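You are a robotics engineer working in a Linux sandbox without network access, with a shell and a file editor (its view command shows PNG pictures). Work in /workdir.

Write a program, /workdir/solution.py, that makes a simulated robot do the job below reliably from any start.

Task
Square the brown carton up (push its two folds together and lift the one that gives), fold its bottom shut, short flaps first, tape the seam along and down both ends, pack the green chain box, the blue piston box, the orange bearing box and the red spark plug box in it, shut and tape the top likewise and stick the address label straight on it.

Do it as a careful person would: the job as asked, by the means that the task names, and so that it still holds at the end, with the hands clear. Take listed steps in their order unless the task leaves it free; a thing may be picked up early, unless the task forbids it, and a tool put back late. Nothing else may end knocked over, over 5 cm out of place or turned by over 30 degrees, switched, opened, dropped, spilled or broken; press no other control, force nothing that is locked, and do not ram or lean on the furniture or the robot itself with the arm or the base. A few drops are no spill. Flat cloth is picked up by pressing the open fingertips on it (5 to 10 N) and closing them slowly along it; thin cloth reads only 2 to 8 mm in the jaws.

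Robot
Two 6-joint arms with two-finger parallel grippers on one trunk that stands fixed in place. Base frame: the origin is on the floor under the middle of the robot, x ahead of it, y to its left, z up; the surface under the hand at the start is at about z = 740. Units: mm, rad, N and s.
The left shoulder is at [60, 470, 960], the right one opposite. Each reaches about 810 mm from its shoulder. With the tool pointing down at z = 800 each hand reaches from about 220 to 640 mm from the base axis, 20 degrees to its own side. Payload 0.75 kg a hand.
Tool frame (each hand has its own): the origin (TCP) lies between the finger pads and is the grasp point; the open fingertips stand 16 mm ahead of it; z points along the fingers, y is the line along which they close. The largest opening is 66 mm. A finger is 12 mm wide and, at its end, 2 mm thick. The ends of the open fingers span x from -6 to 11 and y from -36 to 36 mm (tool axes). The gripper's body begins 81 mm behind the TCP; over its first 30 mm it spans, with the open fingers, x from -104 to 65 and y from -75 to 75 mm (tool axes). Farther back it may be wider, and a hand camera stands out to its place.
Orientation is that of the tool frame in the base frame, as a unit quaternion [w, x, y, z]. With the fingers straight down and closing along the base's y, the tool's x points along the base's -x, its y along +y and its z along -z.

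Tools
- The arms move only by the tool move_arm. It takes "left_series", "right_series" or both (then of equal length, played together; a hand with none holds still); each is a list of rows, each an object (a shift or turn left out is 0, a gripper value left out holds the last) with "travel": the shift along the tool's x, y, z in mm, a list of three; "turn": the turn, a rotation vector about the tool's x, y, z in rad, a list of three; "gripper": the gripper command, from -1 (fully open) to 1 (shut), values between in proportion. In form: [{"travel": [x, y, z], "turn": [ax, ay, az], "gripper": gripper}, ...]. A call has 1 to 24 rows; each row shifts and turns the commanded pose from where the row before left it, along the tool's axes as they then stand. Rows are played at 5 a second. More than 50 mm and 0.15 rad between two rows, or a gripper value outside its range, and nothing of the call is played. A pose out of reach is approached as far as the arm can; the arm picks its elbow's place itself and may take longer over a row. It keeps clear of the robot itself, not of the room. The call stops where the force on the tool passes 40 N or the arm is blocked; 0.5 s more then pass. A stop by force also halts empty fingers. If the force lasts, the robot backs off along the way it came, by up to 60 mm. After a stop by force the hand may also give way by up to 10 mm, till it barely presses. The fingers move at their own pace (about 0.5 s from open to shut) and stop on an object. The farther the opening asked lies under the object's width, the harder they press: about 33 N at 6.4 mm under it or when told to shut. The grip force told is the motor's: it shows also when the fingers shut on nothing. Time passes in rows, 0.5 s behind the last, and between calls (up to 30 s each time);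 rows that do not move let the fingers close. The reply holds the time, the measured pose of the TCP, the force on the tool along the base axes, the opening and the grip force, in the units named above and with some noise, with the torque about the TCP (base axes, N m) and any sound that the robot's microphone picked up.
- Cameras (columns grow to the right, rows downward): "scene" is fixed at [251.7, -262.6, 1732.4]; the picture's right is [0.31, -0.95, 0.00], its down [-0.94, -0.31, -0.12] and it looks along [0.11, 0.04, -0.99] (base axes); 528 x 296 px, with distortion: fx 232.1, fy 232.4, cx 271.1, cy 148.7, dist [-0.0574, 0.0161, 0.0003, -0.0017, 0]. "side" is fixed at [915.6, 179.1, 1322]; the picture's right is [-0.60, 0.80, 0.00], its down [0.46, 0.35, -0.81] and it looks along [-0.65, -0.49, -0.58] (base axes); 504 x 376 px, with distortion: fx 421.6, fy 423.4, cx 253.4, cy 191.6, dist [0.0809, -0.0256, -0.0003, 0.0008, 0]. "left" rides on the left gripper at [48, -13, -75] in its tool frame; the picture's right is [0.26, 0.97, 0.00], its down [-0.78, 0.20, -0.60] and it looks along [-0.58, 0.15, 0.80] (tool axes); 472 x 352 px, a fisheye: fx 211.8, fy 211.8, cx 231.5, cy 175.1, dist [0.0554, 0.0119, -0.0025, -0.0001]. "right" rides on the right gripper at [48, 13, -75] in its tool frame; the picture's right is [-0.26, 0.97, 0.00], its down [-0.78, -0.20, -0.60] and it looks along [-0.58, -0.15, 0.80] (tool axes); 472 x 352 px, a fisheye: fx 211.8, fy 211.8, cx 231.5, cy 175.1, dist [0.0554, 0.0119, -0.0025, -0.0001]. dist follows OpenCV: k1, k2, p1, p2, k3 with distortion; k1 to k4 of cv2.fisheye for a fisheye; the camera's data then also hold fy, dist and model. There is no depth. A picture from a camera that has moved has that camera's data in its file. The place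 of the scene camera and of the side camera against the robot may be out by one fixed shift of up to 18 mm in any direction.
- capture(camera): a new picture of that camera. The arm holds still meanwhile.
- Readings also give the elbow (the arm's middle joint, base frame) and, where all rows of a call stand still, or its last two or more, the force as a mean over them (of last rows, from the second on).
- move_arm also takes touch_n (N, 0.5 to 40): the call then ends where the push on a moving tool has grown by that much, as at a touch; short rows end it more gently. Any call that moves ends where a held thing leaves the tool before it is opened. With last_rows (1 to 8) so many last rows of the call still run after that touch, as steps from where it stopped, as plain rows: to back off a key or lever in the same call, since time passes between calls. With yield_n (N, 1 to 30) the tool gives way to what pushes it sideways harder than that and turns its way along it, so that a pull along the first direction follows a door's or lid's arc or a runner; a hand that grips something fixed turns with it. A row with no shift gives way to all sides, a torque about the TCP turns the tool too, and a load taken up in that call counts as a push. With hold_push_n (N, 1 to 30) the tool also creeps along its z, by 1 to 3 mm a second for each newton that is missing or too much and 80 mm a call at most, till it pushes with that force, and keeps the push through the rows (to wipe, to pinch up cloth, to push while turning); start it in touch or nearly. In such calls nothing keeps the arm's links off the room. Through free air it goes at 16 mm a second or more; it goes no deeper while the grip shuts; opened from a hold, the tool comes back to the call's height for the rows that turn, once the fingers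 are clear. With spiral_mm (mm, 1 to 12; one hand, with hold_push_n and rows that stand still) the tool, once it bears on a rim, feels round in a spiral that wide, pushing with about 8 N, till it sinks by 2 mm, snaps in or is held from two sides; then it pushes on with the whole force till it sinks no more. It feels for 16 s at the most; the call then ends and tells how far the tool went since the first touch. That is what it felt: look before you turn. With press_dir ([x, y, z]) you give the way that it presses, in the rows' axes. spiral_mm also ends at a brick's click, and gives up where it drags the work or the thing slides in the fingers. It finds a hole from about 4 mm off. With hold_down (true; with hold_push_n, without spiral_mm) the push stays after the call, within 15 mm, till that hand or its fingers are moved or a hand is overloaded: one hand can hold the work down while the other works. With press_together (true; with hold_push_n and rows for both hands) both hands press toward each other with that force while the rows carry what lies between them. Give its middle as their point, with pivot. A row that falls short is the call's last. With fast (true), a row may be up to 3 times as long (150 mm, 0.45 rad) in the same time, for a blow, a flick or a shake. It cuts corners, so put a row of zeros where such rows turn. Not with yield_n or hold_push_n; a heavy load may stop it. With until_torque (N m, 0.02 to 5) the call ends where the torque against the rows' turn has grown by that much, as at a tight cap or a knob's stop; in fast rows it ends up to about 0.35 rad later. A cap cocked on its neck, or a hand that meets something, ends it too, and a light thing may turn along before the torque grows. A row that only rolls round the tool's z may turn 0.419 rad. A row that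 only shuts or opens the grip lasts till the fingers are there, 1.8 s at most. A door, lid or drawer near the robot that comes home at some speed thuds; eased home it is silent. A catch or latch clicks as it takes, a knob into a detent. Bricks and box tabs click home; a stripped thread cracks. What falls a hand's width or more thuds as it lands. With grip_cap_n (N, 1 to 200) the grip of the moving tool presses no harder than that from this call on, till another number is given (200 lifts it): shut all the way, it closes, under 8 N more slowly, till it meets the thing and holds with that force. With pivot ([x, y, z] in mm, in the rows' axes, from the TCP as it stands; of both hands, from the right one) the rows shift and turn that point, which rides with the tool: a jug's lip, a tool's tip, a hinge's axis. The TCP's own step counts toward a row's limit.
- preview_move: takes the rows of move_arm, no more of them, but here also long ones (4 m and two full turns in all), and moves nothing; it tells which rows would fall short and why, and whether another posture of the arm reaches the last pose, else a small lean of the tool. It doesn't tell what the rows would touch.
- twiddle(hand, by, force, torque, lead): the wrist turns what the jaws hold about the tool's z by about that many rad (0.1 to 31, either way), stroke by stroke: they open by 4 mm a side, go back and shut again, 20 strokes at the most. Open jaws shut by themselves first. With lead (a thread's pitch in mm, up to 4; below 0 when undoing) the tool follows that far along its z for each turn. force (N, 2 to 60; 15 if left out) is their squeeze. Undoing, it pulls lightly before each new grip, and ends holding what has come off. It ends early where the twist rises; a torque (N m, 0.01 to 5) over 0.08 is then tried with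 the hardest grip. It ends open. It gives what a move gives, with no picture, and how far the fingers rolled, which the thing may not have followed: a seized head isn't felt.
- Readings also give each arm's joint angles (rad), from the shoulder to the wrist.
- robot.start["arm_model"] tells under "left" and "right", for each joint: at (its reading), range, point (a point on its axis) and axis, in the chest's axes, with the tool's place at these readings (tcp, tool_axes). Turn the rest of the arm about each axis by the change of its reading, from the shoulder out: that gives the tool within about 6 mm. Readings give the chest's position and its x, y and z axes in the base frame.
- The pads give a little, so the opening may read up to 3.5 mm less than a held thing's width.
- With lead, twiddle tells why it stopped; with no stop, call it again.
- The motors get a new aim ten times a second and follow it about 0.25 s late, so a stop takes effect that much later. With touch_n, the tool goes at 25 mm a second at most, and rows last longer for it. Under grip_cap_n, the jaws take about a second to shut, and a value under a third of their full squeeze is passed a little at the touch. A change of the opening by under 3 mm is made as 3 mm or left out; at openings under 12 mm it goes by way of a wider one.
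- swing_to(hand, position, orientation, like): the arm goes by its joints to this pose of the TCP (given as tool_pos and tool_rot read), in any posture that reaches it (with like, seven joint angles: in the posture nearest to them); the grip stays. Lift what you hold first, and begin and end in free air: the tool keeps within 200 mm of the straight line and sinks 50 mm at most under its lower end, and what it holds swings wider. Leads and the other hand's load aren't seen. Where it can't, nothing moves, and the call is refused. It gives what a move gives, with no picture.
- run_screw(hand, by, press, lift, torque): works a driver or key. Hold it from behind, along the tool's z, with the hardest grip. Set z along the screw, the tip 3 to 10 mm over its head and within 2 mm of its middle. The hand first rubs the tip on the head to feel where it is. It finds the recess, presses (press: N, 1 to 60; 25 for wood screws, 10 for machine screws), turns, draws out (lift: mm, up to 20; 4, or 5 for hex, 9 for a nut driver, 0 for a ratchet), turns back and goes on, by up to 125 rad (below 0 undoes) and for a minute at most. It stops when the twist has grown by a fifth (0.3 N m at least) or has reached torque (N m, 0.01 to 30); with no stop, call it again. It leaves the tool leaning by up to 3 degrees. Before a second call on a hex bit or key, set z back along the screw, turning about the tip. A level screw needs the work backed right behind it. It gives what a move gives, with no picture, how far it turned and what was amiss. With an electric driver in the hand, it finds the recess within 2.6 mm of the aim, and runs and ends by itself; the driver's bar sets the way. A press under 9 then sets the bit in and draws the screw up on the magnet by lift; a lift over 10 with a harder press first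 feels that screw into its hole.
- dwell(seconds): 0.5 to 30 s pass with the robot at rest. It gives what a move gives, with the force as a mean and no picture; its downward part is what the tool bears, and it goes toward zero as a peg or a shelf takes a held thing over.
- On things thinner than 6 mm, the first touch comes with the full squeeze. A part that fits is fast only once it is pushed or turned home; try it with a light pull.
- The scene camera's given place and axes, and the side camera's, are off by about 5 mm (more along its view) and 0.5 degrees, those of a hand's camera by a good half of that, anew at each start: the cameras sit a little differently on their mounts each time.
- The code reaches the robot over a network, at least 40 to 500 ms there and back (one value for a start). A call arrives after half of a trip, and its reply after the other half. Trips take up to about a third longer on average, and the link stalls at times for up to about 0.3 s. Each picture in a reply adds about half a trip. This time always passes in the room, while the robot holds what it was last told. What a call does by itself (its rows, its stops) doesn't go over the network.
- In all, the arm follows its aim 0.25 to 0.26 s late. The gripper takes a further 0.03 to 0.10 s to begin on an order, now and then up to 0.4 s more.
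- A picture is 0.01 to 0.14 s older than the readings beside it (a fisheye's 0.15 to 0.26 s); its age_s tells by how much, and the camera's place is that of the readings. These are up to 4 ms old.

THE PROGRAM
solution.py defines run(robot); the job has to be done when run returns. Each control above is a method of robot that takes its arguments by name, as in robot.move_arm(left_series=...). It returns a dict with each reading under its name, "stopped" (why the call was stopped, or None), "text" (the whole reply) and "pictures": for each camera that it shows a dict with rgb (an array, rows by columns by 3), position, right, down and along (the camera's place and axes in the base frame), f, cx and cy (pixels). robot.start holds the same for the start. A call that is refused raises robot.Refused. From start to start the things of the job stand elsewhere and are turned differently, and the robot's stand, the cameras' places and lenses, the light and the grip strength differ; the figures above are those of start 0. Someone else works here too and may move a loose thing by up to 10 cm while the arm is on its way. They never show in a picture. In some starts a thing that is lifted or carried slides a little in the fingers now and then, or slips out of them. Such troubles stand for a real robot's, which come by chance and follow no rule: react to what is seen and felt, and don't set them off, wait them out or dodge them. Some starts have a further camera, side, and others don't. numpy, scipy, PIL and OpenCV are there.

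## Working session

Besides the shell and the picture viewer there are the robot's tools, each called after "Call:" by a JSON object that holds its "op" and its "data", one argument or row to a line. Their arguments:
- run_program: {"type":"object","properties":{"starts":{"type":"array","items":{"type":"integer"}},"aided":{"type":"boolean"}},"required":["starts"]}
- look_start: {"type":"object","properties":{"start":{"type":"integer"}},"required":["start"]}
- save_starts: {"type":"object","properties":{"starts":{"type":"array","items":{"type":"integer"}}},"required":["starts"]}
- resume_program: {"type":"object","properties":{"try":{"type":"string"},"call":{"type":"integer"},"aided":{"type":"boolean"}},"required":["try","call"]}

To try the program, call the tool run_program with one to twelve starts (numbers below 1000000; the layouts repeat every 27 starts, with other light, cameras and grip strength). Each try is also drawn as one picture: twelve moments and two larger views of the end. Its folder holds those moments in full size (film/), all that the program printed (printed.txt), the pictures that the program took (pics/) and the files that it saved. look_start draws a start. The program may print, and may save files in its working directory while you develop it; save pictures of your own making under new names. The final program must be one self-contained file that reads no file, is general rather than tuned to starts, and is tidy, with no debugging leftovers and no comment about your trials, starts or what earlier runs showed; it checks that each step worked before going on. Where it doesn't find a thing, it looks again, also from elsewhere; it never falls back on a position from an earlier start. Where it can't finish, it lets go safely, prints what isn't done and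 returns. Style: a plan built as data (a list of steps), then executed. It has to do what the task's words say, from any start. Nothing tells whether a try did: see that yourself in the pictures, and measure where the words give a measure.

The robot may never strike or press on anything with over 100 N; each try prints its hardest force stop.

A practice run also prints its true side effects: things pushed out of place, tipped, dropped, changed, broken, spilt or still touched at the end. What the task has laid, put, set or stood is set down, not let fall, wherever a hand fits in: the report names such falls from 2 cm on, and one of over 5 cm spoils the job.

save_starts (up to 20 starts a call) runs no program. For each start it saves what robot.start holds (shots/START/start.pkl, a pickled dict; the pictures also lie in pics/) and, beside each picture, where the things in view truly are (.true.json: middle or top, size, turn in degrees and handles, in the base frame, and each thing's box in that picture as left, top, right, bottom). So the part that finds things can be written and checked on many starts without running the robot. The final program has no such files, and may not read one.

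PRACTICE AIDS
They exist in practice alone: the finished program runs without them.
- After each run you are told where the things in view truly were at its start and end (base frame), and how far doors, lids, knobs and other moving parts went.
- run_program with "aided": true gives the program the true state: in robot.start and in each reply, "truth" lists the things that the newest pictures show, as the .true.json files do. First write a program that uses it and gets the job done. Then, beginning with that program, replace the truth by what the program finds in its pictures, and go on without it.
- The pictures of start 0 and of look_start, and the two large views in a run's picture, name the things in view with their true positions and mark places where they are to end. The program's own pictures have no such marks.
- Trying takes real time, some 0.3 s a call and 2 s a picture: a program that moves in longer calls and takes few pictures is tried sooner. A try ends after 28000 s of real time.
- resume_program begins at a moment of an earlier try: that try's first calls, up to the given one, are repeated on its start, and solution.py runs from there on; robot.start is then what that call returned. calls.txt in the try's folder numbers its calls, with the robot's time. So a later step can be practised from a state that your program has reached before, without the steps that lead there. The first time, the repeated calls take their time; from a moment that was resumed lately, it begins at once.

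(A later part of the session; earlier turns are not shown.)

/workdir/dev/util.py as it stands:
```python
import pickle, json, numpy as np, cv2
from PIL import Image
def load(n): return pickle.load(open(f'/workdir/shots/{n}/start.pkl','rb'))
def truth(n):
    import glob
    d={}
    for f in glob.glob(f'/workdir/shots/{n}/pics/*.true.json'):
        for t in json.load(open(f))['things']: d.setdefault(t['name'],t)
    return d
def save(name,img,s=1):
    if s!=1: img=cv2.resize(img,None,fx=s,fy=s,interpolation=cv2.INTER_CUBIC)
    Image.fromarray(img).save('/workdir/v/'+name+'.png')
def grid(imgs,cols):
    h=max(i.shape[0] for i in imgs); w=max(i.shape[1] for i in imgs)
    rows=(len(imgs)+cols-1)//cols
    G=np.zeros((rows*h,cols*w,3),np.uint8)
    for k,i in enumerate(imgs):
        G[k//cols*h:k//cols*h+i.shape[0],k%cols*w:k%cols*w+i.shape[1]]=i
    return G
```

View /workdir/v/scenes.png

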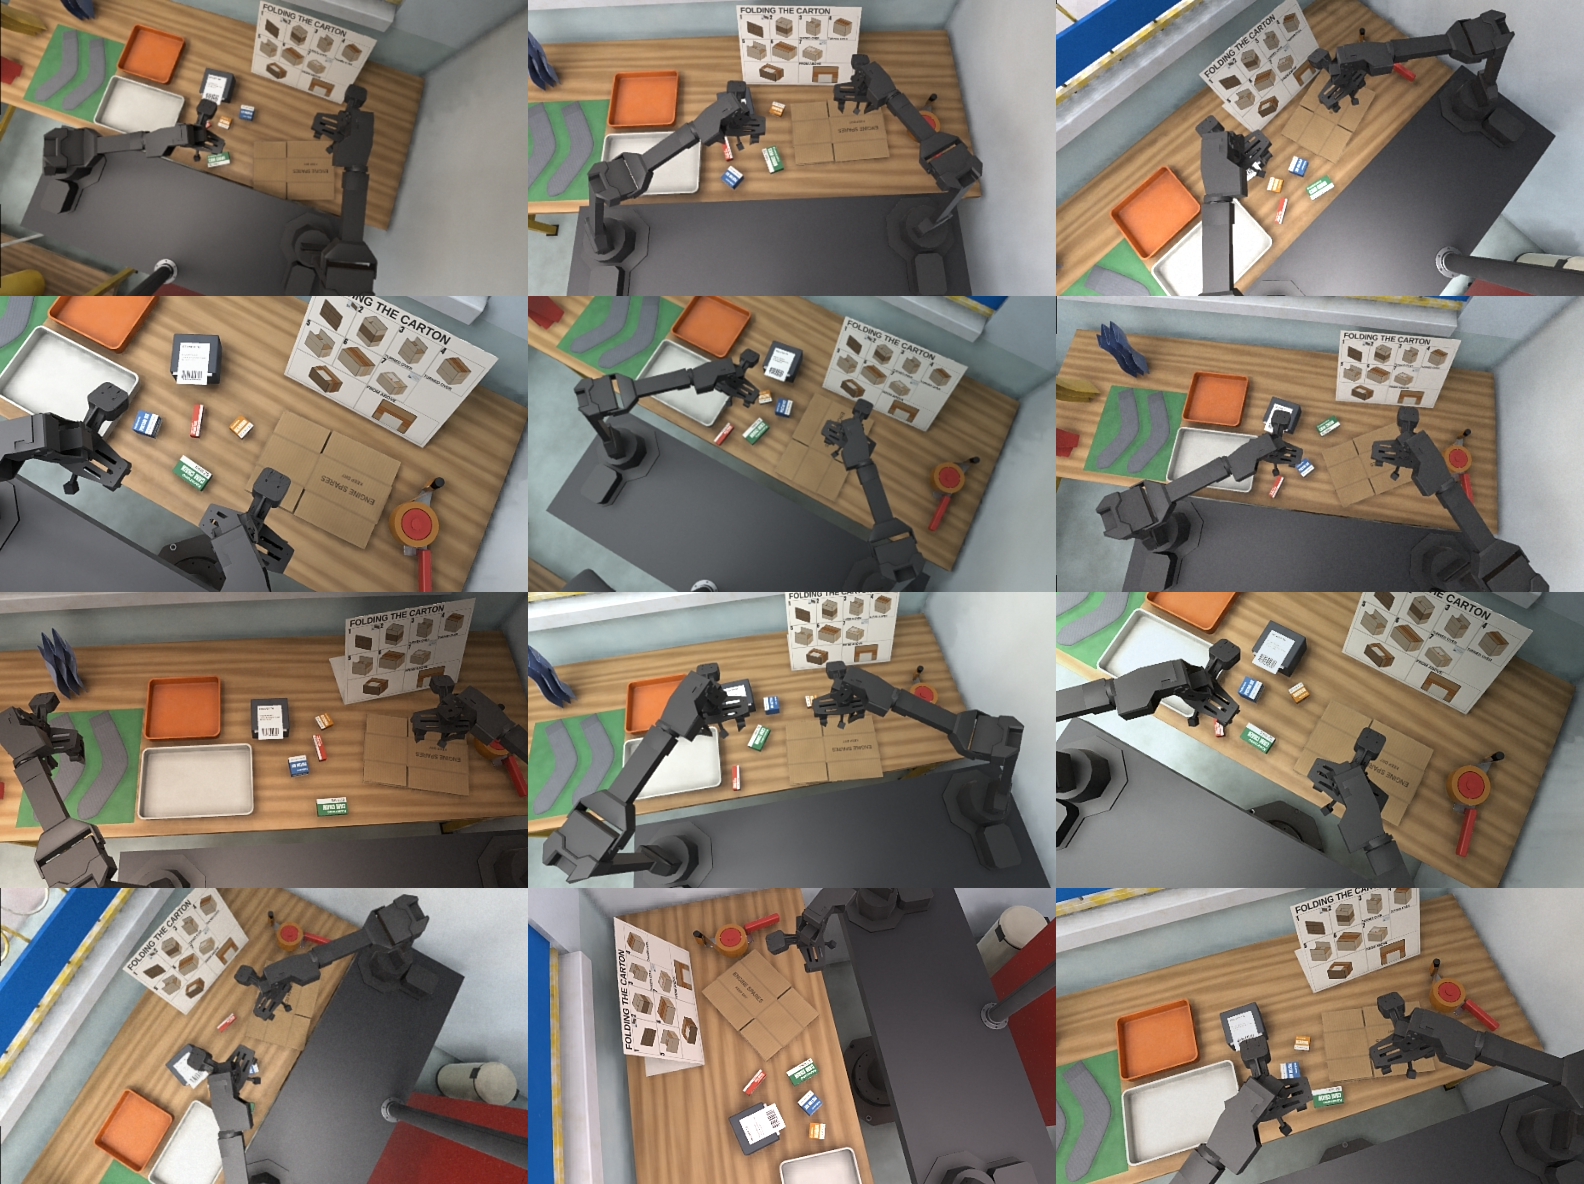

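View /workdir/v/s0.png

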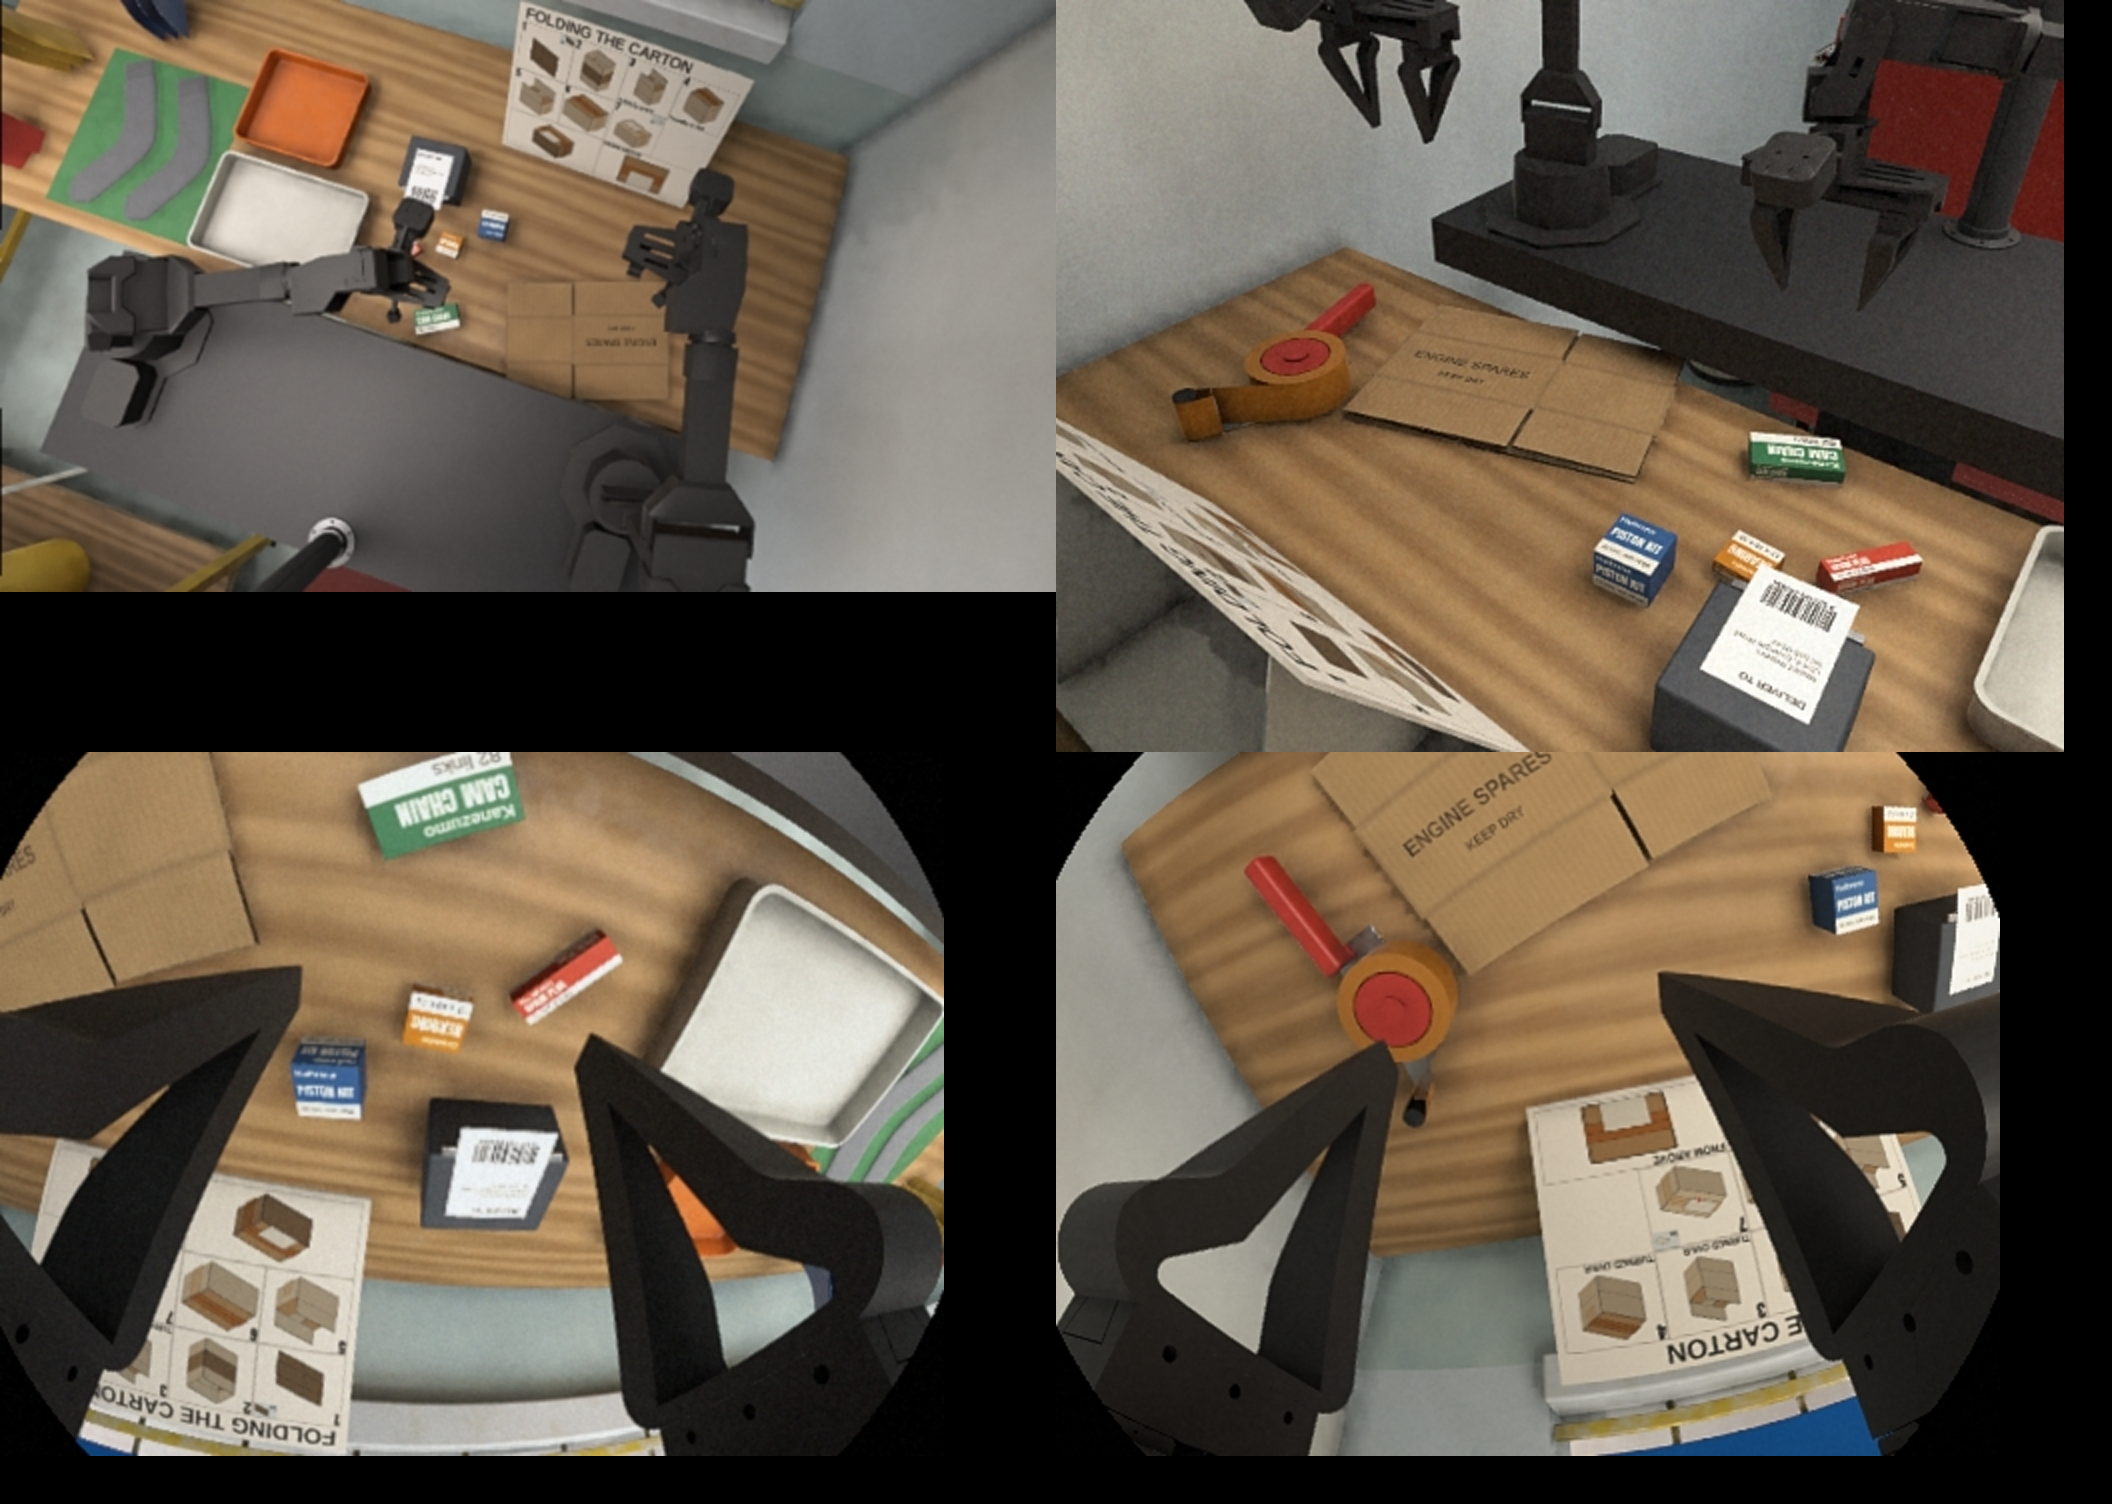

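```bash
cd /workdir/dev; python3 -c "
from util import *
for n in range(27):
    s=load(n); t=truth(n)
    def f(k):
        if k not in t: return '-'
        x=t[k]; c=x.get('centre',x.get('top')); return '%d,%d/%d'%(c[0],c[1],x['yaw'])
    print(n,'S' if 'side' in s['pictures'] else '-',*[k[:4]+' '+f(k) for k in ['brown carton','brown carton inside','red tape gun','green chain box','blue piston box','orange bearing box','red spark plug box','address label']], t['brown carton inside']['size'])
for n in range(27):
    s=load(n); p=s['pictures']['scene']; print(n,p['position'].round(),p['along'].round(2),p['f'],p['rgb'].shape[:2],s['pictures']['left']['f'],s['pictures']['left']['rgb'].shape[:2],s['pictures']['left']['model'])
t=truth(0)
for k in t:
  if k.startswith('brown'): print(k,t[k])
print(set(k for n in range(27) for k in truth(n)))
"
```

```text
0 S brow 280,-274/-72 brow 237,-288/-72 red  434,-552/16 gree 245,-29/-61 blue 466,-80/96 oran 401,-2/-92 red  345,84/143 addr 507,70/-85 [188.0, 128.0]
1 S brow 442,-186/-87 brow 397,-188/-87 red  399,-571/5 gree 339,-14/-162 blue 274,125/50 oran 533,-33/68 red  384,149/16 addr 504,108/-80 [188.0, 128.0]
2 S brow 409,-61/-75 brow 366,-72/-75 red  - gree 248,106/-104 blue 352,106/114 oran 366,209/121 red  285,255/-58 addr 481,237/-98 [188.0, 128.0]
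3 S brow 539,-138/-88 brow 494,-140/-88 red  - gree 390,91/84 blue 445,259/11 oran 556,40/-14 red  515,151/22 addr 633,219/-64 [188.0, 128.0]
4 S brow 347,-107/1 brow 349,-152/1 red  - gree 344,140/165 blue 469,92/14 oran 475,178/-49 red  280,237/172 addr 594,176/-82 [188.0, 128.0]
5 S brow 363,-151/-62 brow 324,-172/-62 red  - gree 531,-23/-50 blue 347,45/-44 oran 417,179/-52 red  260,146/-18 addr 515,170/-102 [188.0, 128.0]
6 S brow - brow 419,-219/-101 red  - gree 287,0/91 blue 419,93/97 oran 573,-6/-157 red  480,19/-170 addr 551,175/-90 [188.0, 128.0]
7 S brow 353,-1/-95 brow 309,3/-95 red  - gree 433,190/147 blue 555,126/178 oran 551,-33/180 red  296,289/-4 addr 571,251/-86 [188.0, 128.0]
8 S brow 455,-80/-90 brow 410,-80/-90 red  - gree 367,149/87 blue 483,237/4 oran 543,110/151 red  355,273/38 addr 600,220/-90 [188.0, 128.0]
9 S brow 315,-96/-75 brow 272,-108/-75 red  - gree 273,279/-160 blue 323,126/-42 oran 402,276/36 red  497,21/75 addr 506,246/-106 [188.0, 128.0]
10 S brow 476,-172/-59 brow 438,-195/-59 red  - gree 421,34/19 blue 419,136/33 oran 416,222/-107 red  576,35/40 addr 570,171/-76 [188.0, 128.0]
11 S brow - brow 447,-90/-101 red  - gree 350,39/82 blue 454,126/172 oran 538,65/-113 red  370,215/50 addr 611,227/-88 [188.0, 128.0]
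12 S brow - brow 401,-141/-110 red  466,-514/3 gree 323,81/140 blue 467,42/113 oran 603,45/59 red  365,210/167 addr 572,182/-95 [188.0, 128.0]
13 S brow 347,-207/-85 brow 303,-210/-85 red  - gree 271,79/-117 blue 479,-33/-19 oran 372,72/60 red  246,-31/-23 addr 551,91/-65 [188.0, 128.0]
14 S brow 349,-76/-77 brow 305,-86/-77 red  - gree 253,126/-119 blue 385,136/-104 oran 500,59/-179 red  354,226/163 addr 562,207/-81 [188.0, 128.0]
15 S brow 373,-144/-78 brow 329,-153/-78 red  - gree 323,51/172 blue 452,30/-86 oran 259,130/-138 red  334,199/105 addr 566,131/-122 [188.0, 128.0]
16 S brow 318,-179/-86 brow 274,-182/-86 red  - gree 281,119/-61 blue 428,38/37 oran 525,-60/25 red  384,124/167 addr 518,182/-89 [188.0, 128.0]
17 S brow 349,-74/-92 brow 304,-72/-92 red  - gree 335,183/-88 blue 240,221/134 oran 467,89/59 red  412,222/71 addr 543,214/-84 [188.0, 128.0]
18 S brow 371,-188/-87 brow 326,-191/-87 red  - gree 332,32/-159 blue 459,20/-36 oran 537,-125/163 red  389,140/-74 addr 509,147/-83 [188.0, 128.0]
19 S brow 405,-80/-90 brow 360,-80/-90 red  - gree 299,87/-84 blue 319,219/156 oran 482,279/-90 red  361,304/171 addr 550,220/-90 [188.0, 128.0]
20 S brow 525,-177/-94 brow 480,-174/-94 red  - gree 430,156/2 blue 492,70/114 oran 518,161/171 red  372,45/121 addr 654,87/-63 [188.0, 128.0]
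21 S brow - brow 410,-130/-90 red  489,-506/10 gree 401,41/91 blue 482,100/-101 oran 505,195/14 red  324,232/-60 addr 600,170/-90 [188.0, 128.0]
22 S brow 532,-206/-93 brow 488,-204/-93 red  485,-519/-9 gree 348,48/160 blue 324,-121/-46 oran 466,146/2 red  289,149/94 addr 604,87/-101 [188.0, 128.0]
23 S brow 482,-108/-80 brow 438,-116/-80 red  - gree 316,71/-82 blue 523,81/95 oran 447,225/-146 red  367,221/-100 addr 600,170/-90 [188.0, 128.0]
24 S brow 352,-146/-78 brow 308,-155/-78 red  - gree 399,67/143 blue 547,-77/-26 oran 309,189/-138 red  251,56/164 addr 529,187/-90 [188.0, 128.0]
25 S brow 448,-173/-91 brow 403,-172/-91 red  375,-517/10 gree 268,-5/-74 blue 414,-1/178 oran 369,115/-4 red  241,91/169 addr 546,88/-112 [188.0, 128.0]
26 S brow 409,-66/-95 brow 365,-62/-95 red  - gree 253,127/101 blue 457,97/-11 oran 370,108/-134 red  354,262/-1 addr 537,254/-119 [188.0, 128.0]
0 [ 252. -263. 1732.] [ 0.11  0.04 -0.99] 232.1 (296, 528) 211.8 (352, 472) fisheye
1 [-101.  -86. 2036.] [ 0.35 -0.01 -0.94] 382.8 (296, 528) 211.8 (352, 472) fisheye
2 [ 110.  207. 1708.] [ 0.21 -0.22 -0.95] 268.1 (296, 528) 211.8 (352, 472) fisheye
3 [ 343. -156. 1733.] [ 0.21  0.11 -0.97] 382.8 (296, 528) 211.8 (352, 472) fisheye
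4 [  80. -177. 2101.] [ 0.21  0.11 -0.97] 382.8 (296, 528) 211.8 (352, 472) fisheye
5 [ 225.  -67. 1774.] [ 0.21  0.03 -0.98] 254.1 (296, 528) 211.8 (352, 472) fisheye
6 [  64.  193. 1885.] [ 0.37 -0.02 -0.93] 369.5 (296, 528) 211.8 (352, 472) fisheye
7 [  34.  111. 1736.] [ 0.35 -0.06 -0.94] 279.4 (296, 528) 211.8 (352, 472) fisheye
8 [ 275. -116. 1748.] [ 0.18  0.09 -0.98] 349.4 (296, 528) 211.8 (352, 472) fisheye
9 [ 248.   92. 1733.] [ 0.07 -0.12 -0.99] 241.9 (296, 528) 211.8 (352, 472) fisheye
10 [ 491.  275. 1958.] [-0.06 -0.29 -0.96] 382.8 (296, 528) 211.8 (352, 472) fisheye
11 [ 186.   86. 1728.] [ 0.34 -0.11 -0.93] 316.2 (296, 528) 211.8 (352, 472) fisheye
12 [ 151.   81. 1904.] [ 0.3  -0.15 -0.94] 382.8 (296, 528) 211.8 (352, 472) fisheye
13 [ 103. -175. 1710.] [ 0.25  0.03 -0.97] 330.0 (296, 528) 211.8 (352, 472) fisheye
14 [  38.   96. 2018.] [ 0.29 -0.07 -0.95] 382.8 (296, 528) 211.8 (352, 472) fisheye
15 [ 430. -103. 1734.] [-0.15  0.06 -0.99] 257.4 (296, 528) 211.8 (352, 472) fisheye
16 [  18.   83. 2015.] [ 0.28 -0.14 -0.95] 382.8 (296, 528) 211.8 (352, 472) fisheye
17 [-102.   42. 2048.] [ 0.31 -0.04 -0.95] 382.8 (296, 528) 211.8 (352, 472) fisheye
18 [ -12.  157. 2012.] [ 0.36 -0.25 -0.9 ] 382.8 (296, 528) 211.8 (352, 472) fisheye
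19 [ 630.   75. 1746.] [-0.27 -0.13 -0.95] 330.6 (296, 528) 211.8 (352, 472) fisheye
20 [ 258. -210. 1704.] [ 0.27  0.1  -0.96] 382.8 (296, 528) 211.8 (352, 472) fisheye
21 [ 195.  266. 1920.] [ 0.2  -0.3  -0.93] 332.8 (296, 528) 211.8 (352, 472) fisheye
22 [ -40.  140. 2068.] [ 0.33 -0.16 -0.93] 350.4 (296, 528) 211.8 (352, 472) fisheye
23 [ 147.   84. 2103.] [ 0.22 -0.09 -0.97] 354.0 (296, 528) 211.8 (352, 472) fisheye
24 [ 561.   17. 2098.] [-0.18 -0.07 -0.98] 382.8 (296, 528) 211.8 (352, 472) fisheye
25 [ -50.  -90. 2010.] [ 0.37  0.01 -0.93] 382.8 (296, 528) 211.8 (352, 472) fisheye
26 [ 108.  170. 1677.] [ 0.31 -0.19 -0.93] 274.1 (296, 528) 211.8 (352, 472) fisheye
brown carton {'name': 'brown carton', 'centre': [280.0, -274.0, 742.0], 'size': [200.0, 101.0, 4.0], 'yaw': -72.0, 'tilt': 0, 'foot_top_z': [740.0, 743.0], 'box': [236, 196, 310, 221]}
brown carton inside {'name': 'brown carton inside', 'top': [237.0, -288.0, 813.0], 'size': [188.0, 128.0], 'yaw': -72.0}
brown carton left top flap {'name': 'brown carton left top flap', 'centre': [349.0, -220.0, 748.0], 'handles': [[375.0, -212.0, 748.0]], 'moves': 'turns', 'axis': [-0.31, 0.95, -0.03], 'pivot': [315.0, -231.0, 748.0], 'now': 0.0, 'shut_open': [90.0, 0.0], 'box': [228, 204, 298, 239]}
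brown carton left wall {'name': 'brown carton left wall', 'centre': [270.0, -246.0, 748.0], 'moves': 'turns', 'axis': [-0.95, -0.31, 0.0], 'pivot': [292.0, -312.0, 749.0], 'now': 2.0, 'shut_open': [90.0, 0.0], 'box': [239, 181, 310, 219]}
brown carton back top flap {'name': 'brown carton back top flap', 'centre': [405.0, -381.0, 751.0], 'handles': [[431.0, -373.0, 751.0]], 'moves': 'turns', 'axis': [-0.31, 0.95, 0.0], 'pivot': [371.0, -392.0, 751.0], 'now': 0.0, 'shut_open': [90.0, 0.0], 'box': [143, 188, 237, 224]}
brown carton right top flap {'name': 'brown carton right top flap', 'centre': [410.0, -411.0, 744.0], 'handles': [[436.0, -403.0, 744.0]], 'moves': 'turns', 'axis': [0.31, -0.95, 0.03], 'pivot': [376.0, -422.0, 744.0], 'now': -0.0, 'shut_open': [90.0, 0.0], 'box': [146, 206, 201, 221]}
brown carton back wall {'name': 'brown carton back wall', 'centre': [323.0, -408.0, 751.0], 'moves': 'turns', 'axis': [-0.95, -0.31, 0.0], 'pivot': [353.0, -503.0, 749.0], 'now': 178.0, 'shut_open': [90.0, 0.0], 'box': [158, 166, 254, 205]}
brown carton front top flap {'name': 'brown carton front top flap', 'centre': [362.0, -248.0, 742.0], 'handles': [[388.0, -240.0, 742.0]], 'moves': 'turns', 'axis': [0.31, -0.95, 0.0], 'pivot': [328.0, -259.0, 742.0], 'now': 0.0, 'shut_open': [90.0, 0.0], 'box': [201, 207, 297, 242]}
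brown carton left bottom flap {'name': 'brown carton left bottom flap', 'centre': [192.0, -271.0, 748.0], 'handles': [[173.0, -301.0, 749.0]], 'moves': 'turns', 'axis': [0.31, -0.95, 0.03], 'pivot': [226.0, -260.0, 748.0], 'now': 0.0, 'shut_open': [90.0, 0.0], 'box': [254, 166, 315, 193]}
{'brown carton back bottom flap', 'red tape gun', 'brown carton front bottom flap', 'leaflet', 'brown carton front top flap', 'address label', 'brown carton left wall', 'brown carton left bottom flap', 'white linen tray', 'green chain box', 'brown carton back wall', 'orange bearing box', 'brown carton right wall', 'red spark plug box', 'brown carton back top flap', 'brown carton right bottom flap', 'brown carton', 'label feeder', 'blue piston box', 'brown carton right top flap', 'brown carton left top flap', 'brown carton inside'}
```

```bash
cd /workdir; cat > solution.py <<'EOF'
import numpy as np, time, os, sys
from scipy.spatial.transform import Rotation as Rot
def quat(R):
    x,y,z,w=Rot.from_matrix(R).as_quat(); return [float(w),float(x),float(y),float(z)]
def toolR(z,x):
    z=np.array(z,float); z/=np.linalg.norm(z); x=np.array(x,float); x-=z*(x@z); x/=np.linalg.norm(x)
    return np.column_stack([x,np.cross(z,x),z])
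def look(robot,hand,campos,target,up):
    sg=1 if hand=='right' else -1
    C=np.column_stack([[-0.26*sg,0.97,0],[-0.78,-0.2*sg,-0.6],[-0.58,-0.15*sg,0.8]])
    a=np.array(target,float)-campos; a/=np.linalg.norm(a)
    d=-np.array(up,float); d-=a*(d@a); d/=np.linalg.norm(d)
    W=np.column_stack([np.cross(d,a),d,a])
    R=Rot.from_matrix(W@C.T).as_matrix()
    p=np.array(campos)-R@np.array([48,13*sg,-75.])
    try:
        r=robot.swing_to(hand=hand,position=p.tolist(),orientation=quat(R))
        print('swing',p.round(),r['stopped'],r[hand+'_tool_pos'],r['clock'])
    except robot.Refused as e:
        print('refused',e); return
    r=robot.capture(camera=hand)
def run(robot):
    print(os.getcwd(), [m for m in dir(robot) if not m.startswith('_')])
    t=time.time()
    r=robot.move_arm(left_series=[dict(travel=[0,0,-20])]*3)
    print(r['text']); print(r.keys(), list(r['pictures'].keys()), time.time()-t)
    r=robot.move_arm(left_series=[dict(travel=[0,0,0])]*3)
    print(r['text'])
    r=robot.preview_move(left_series=[dict(travel=[0,-600,0])])
    print(r['text'], r.keys())
    r=robot.capture(camera='scene'); print(r['text'], r.keys(), time.time()-t)
    look(robot,'right',[480,-330,1050],[640,-330,880],[0.7,0,-0.7][::1] if False else [-1,0,-1])
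    look(robot,'right',[480,-300,950],[640,-330,840],[-1,0,-1])
    look(robot,'right',[400,-550,1000],[440,-550,760],[-1,0,0])
    look(robot,'right',[480,-550,930],[520,-550,760],[-1,0,0])
    look(robot,'right',[450,-420,900],[480,-550,760],[0,1,0])
    look(robot,'right',[560,-640,900],[520,-540,760],[0,-1,0])
    look(robot,'left',[380,70,920],[490,70,800],[-1,0,0])
    look(robot,'left',[440,200,900],[490,70,800],[0,1,0])
    print(time.time()-t)
EOF
```

```text
(no output)
```

Call:
{"op": "run_program", "data": {
  "starts": [0],
  "aided": true
}}

```text
start 0: the program ran to its end; ended at 20 s after 20 calls; force stops 0; side effects: none; picture: runs/003_start0/film.png
truly, at the start (base frame, mm): brown carton middle [280.0, -274.0, 742.0], turned -72.0 degrees; green chain box middle [245.0, -29.0, 751.0], turned -61.0 degrees; brown carton inside top [237.0, -288.0, 813.0], turned -72.0 degrees; blue piston box middle [466.0, -80.0, 761.0], turned 96.0 degrees; orange bearing box middle [401.0, -2.0, 750.0], turned -92.0 degrees; red spark plug box middle [345.0, 84.0, 752.0], turned 143.0 degrees; address label middle [507.0, 70.0, 815.0], turned -85.0 degrees; brown carton left top flap middle [349.0, -220.0, 748.0], turned to 0.0 degrees (shut 90.0, open 0.0); brown carton left wall middle [270.0, -246.0, 748.0], turned to 2.0 degrees (shut 90.0, open 0.0); brown carton back top flap middle [405.0, -381.0, 751.0], turned to 0.0 degrees (shut 90.0, open 0.0); brown carton right top flap middle [410.0, -411.0, 744.0], turned to -0.0 degrees (shut 90.0, open 0.0); brown carton back wall middle [323.0, -408.0, 751.0], turned to 178.0 degrees (shut 90.0, open 0.0); label feeder middle [533.0, 72.0, 777.0], turned -85.0 degrees; brown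 carton front top flap middle [362.0, -248.0, 742.0], turned to 0.0 degrees (shut 90.0, open 0.0); red tape gun middle [434.0, -552.0, 769.0], turned 16.0 degrees; brown carton left bottom flap middle [192.0, -271.0, 748.0], turned to 0.0 degrees (shut 90.0, open 0.0)
truly, at the end (base frame, mm): brown carton middle [280.0, -274.0, 742.0], turned -72.0 degrees; green chain box middle [245.0, -29.0, 751.0], turned -61.0 degrees; brown carton inside top [237.0, -288.0, 813.0], turned -72.0 degrees; blue piston box middle [466.0, -80.0, 761.0], turned 96.0 degrees; orange bearing box middle [401.0, -2.0, 750.0], turned -92.0 degrees; red spark plug box middle [345.0, 84.0, 752.0], turned 143.0 degrees; address label middle [507.0, 70.0, 815.0], turned -85.0 degrees; red tape gun middle [434.0, -552.0, 769.0], turned 16.0 degrees; label feeder middle [533.0, 72.0, 777.0], turned -85.0 degrees; brown carton right top flap middle [410.0, -411.0, 744.0], turned to -0.0 degrees (shut 90.0, open 0.0); brown carton back top flap middle [405.0, -381.0, 751.0], turned to 0.0 degrees (shut 90.0, open 0.0); white linen tray middle [335.0, 360.0, 760.0], turned -90.0 degrees; brown carton back wall middle [323.0, -408.0, 751.0], turned to 178.0 degrees (shut 90.0, open 0.0); orange sock tray middle [590.0, 410.0, 760.0], turned -90.0 degrees; brown carton back bottom flap middle [240.0, -434.0, 751.0], turned to 0.0 degrees (shut 90.0, open 0.0); brown carton left top flap middle [349.0, -220.0, 748.0], turned to 0.0 degrees (shut 90.0, open 0.0)
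truly, parts that move: brown carton left top flap turns from 90 (shut) to 0 (open) degrees: 0 at the start, 0 to 0 on the way, 0 at the end; brown carton left wall turns from 90 (shut) to 0 (open) degrees: 2 at the start, 2 to 2 on the way, 2 at the end; brown carton back top flap turns from 90 (shut) to 0 (open) degrees: 0 at the start, 0 to 0 on the way, 0 at the end; brown carton right top flap turns from 90 (shut) to 0 (open) degrees: -0 at the start, -0 to -0 on the way, -0 at the end; brown carton back wall turns from 90 (shut) to 0 (open) degrees: 178 at the start, 178 to 178 on the way, 178 at the end; brown carton front top flap turns from 90 (shut) to 0 (open) degrees: 0 at the start, 0 to 0 on the way, 0 at the end; brown carton left bottom flap turns from 90 (shut) to 0 (open) degrees: 0 at the start, 0 to 0 on the way, 0 at the end; brown carton back bottom flap turns from 90 (shut) to 0 (open) degrees: 0 at the start, 0 to 0 on the way, 0 at the end
]
right_grip_width: 66.0
right_finger_force: 0.1
right_joint angles: [0.227, -0.007, 0.0, 1.546, -0.002, 1.625, 0.223]
right_elbow: [116.1, -457.1, 1260.0]
left joints allow a turn about the tool's z of: [4.189, -1.92]
chest position: [-0.1, 0.1, 960.1]
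chest axes: [[1.0, 0.0, 0.0], [0.0, 1.0, 0.0], [0.0, 0.0, 1.0]]
dict_keys(['stopped', 'text', 'clock', 'left_tool_pos', 'left_tool_rot', 'left_wrist_force', 'left_ft_torque', 'left_grip_width', 'left_finger_force', 'left_joint angles', 'left_elbow', 'left hand out of reach, approached as far as the arm can', 'right_tool_pos', 'right_tool_rot', 'right_wrist_force', 'right_ft_torque', 'right_grip_width', 'right_finger_force', 'right_joint angles', 'right_elbow', "left joints allow a turn about the tool's z of", 'chest position', 'chest axes', 'truth', 'pictures']) [] 1.679379940032959
clock: 2.5
left_tool_pos: [286.8, -19.2, 1028.2]
left_tool_rot: [-0.004, 0.003, 1.0, 0.009]
left_wrist_force: [-3.4, 8.2, -1.2]
left_mean force: [-3.39, 7.4, -0.97]
left_ft_torque: [-0.13, 0.01, 0.02]
left_grip_width: 66.0
left_finger_force: 0.2
left_joint angles: [1.136, 0.883, 0.0, 0.264, 0.002, 2.014, 1.129]
left_elbow: [172.9, 224.8, 1104.1]
right_tool_pos: [403.9, -391.0, 1070.5]
right_tool_rot: [-0.011, -0.002, 1.0, -0.003]
right_wrist_force: [-2.9, 0.3, -3.6]
right_mean force: [-4.19, -1.0, -2.47]
right_ft_torque: [-0.04, -0.11, -0.01]
right_grip_width: 66.0
right_finger_force: 0.0
right_joint angles: [0.227, -0.007, 0.0, 1.545, -0.002, 1.625, 0.223]
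right_elbow: [116.1, -457.1, 1260.0]
left joints allow a turn about the tool's z of: [4.189, -1.92]
chest position: [-0.1, 0.1, 960.1]
chest axes: [[1.0, 0.0, 0.0], [0.0, 1.0, 0.0], [0.0, 0.0, 1.0]]
left hand would fall short: row 1 (row 1: the arm is stretched; short by 600.0 mm and 0.0 rad; no clear posture reaches the last pose from here) dict_keys(['stopped', 'text', 'left hand would fall short', 'truth', 'pictures'])
taken dict_keys(['stopped', 'text', 'taken', 'truth', 'pictures']) 4.5295751094818115
swing [ 538. -330.  981.] None [532.8, -333.3, 971.5] 4.2
swing [ 550. -314.  896.] None [549.2, -316.1, 891.2] 5.7
swing [ 410. -550.  911.] None [409.3, -550.5, 899.2] 7.5
swing [ 496. -550.  841.] None [488.5, -551.4, 834.3] 9.0
swing [ 464. -477.  832.] None [460.3, -478.9, 821.4] 11.4
swing [ 539. -593.  826.] None [533.9, -589.9, 817.6] 15.1
swing [437.  70. 850.] None [432.2, 73.6, 829.0] 17.2
swing [468. 135. 844.] None [462.8, 136.6, 826.7] 19.4
34.605037450790405
```

```bash
cd /workdir; ls runs/003_start0 runs/003_start0/*/; head -c 2500 runs/003_start0/printed.txt; cat runs/003_start0/calls.txt | cut -c1-200 | head -8; cd dev; python3 -c "
from util import *
import glob
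fs=sorted(f for f in glob.glob('../runs/003_start0/pics/*.png') if 'scene' not in f and '000_' not in f)
print(fs)
im=[np.array(Image.open(f).convert('RGB')) for f in fs]
save('a',grid([cv2.rotate(i,cv2.ROTATE_180) for i in im[:2]],2),2)
save('b',grid(im[2:],3),1.3)
"
```

```text
runs/003_start0:
calls.txt
film
film.png
pics
printed.txt
solution.py

runs/003_start0/film/:
00_0s.png
01_0s.png
02_3s.png
03_3s.png
04_3s.png
05_9s.png
06_9s.png
07_15s.png
08_15s.png
09_15s.png
10_20s.png
11_20s.png

runs/003_start0/pics/:
000_left.json
000_left.png
000_right.json
000_right.png
000_scene.json
000_scene.png
000_side.json
000_side.png
004_scene.json
004_scene.png
006_right.json
006_right.png
008_right.json
008_right.png
010_right.json
010_right.png
013_right.json
013_right.png
015_right.json
015_right.png
018_right.json
018_right.png
020_left.json
020_left.png
022_left.json
022_left.png
/workdir/runs/003_start0 ['Refused', 'start']
clock: 1.2
left_tool_pos: [286.7, -19.0, 1028.1]
left_tool_rot: [-0.004, 0.004, 1.0, 0.01]
left_wrist_force: [-2.9, 8.5, 0.1]
left_ft_torque: [-0.13, -0.01, 0.02]
left_grip_width: 66.0
left_finger_force: 0.1
left_joint angles: [1.136, 0.881, 0.0, 0.265, 0.002, 2.014, 1.129]
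left_elbow: [173.0, 225.8, 1105.1]
left hand out of reach, approached as far as the arm can: row 3 (row 3: the arm is stretched; short by 12.0 mm and 0.0 rad)
right_tool_pos: [403.9, -391.0, 1070.5]
right_tool_rot: [-0.011, -0.002, 1.0, -0.003]
right_wrist_force: [-4.0, -0.5, -2.7]
right_ft_torque: [-0.04, -0.16, -0.01]
right_grip_width: 66.0
right_finger_force: 0.1
right_joint angles: [0.227, -0.007, 0.0, 1.546, -0.002, 1.625, 0.223]
right_elbow: [116.1, -457.1, 1260.0]
left joints allow a turn about the tool's z of: [4.189, -1.92]
chest position: [-0.1, 0.1, 960.1]
chest axes: [[1.0, 0.0, 0.0], [0.0, 1.0, 0.0], [0.0, 0.0, 1.0]]
dict_keys(['stopped', 'text', 'clock', 'left_tool_pos', 'left_tool_rot', 'left_wrist_force', 'left_ft_torque', 'left_grip_width', 'left_finger_force', 'left_joint angles', 'left_elbow', 'left hand out of reach, approached as far as the arm can', 'right_tool_pos', 'right_tool_rot', 'right_wrist_force', 'right_ft_torque', 'right_grip_width', 'right_finger_force', 'right_joint angles', 'right_elbow', "left joints allow a turn about the tool's z of", 'chest position', 'chest axes', 'truth', 'pictures']) [] 1.679379940032959
clock: 2.5
left_tool_pos: [286.8, -19.2, 1028.2]
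left_tool_rot: [-0.004, 0.003, 1.0, 0.009]
left_wrist_force: [-3.4, 8.2, -1.2]
left_mean force: [-3.39, 7.4, -0.97]
left_ft_torque: [-0.13, 0.01, 0.02]
left_grip_width: 66.0
left_finger_force: 0.2
left_joint angles: [1.136, 0.883, 0.0, 0.264, 0.002, 2.014, 1.129]
left_elbow: [172.9, 224.8, 1104.1]
right_tool_pos: [403.9, -391.0, 1070.5]
right_tool_rot: [-0.011, -0.002, 1.0, -0.003]
right_wrist_force: [-2.9, 0.3, -3.6]
right_mean force: [-4.19, -1.0, -2.47]
right_ft_torque: [-0.04, -0.11, -0.01]
right_grip_width: 66.0
right_finger_force: 0.0
right_joint angles: [0.227, -0.007, 0.0, 1.545, -0.002, 1.625, 0.223]
right_elbow: [116.1, -457.1, 1260.0]
left joints allow a turn about the tool's z of: [4.189, -1.92]
chest position: [-0.1, 0.1, 960.1]
chest axes: [[1.0, 0.0, 0.0], [0.0, 1.0, 0.0], [0.0, 0.0, 1.0]]
left hand would fall short: row 1 (row 1: the arm is stretched; short by 600.0 mm and 0.0 rad; no clear posture reaches the last pose from here) dict_1 1.2 s move_arm
2 2.5 s move_arm
3 2.6 s preview_move
4 2.7 s capture
5 4.2 s swing_to
6 4.3 s capture
7 5.7 s swing_to
8 5.8 s capture
['../runs/003_start0/pics/006_right.png', '../runs/003_start0/pics/008_right.png', '../runs/003_start0/pics/010_right.png', '../runs/003_start0/pics/013_right.png', '../runs/003_start0/pics/015_right.png', '../runs/003_start0/pics/018_right.png', '../runs/003_start0/pics/020_left.png', '../runs/003_start0/pics/022_left.png']
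```

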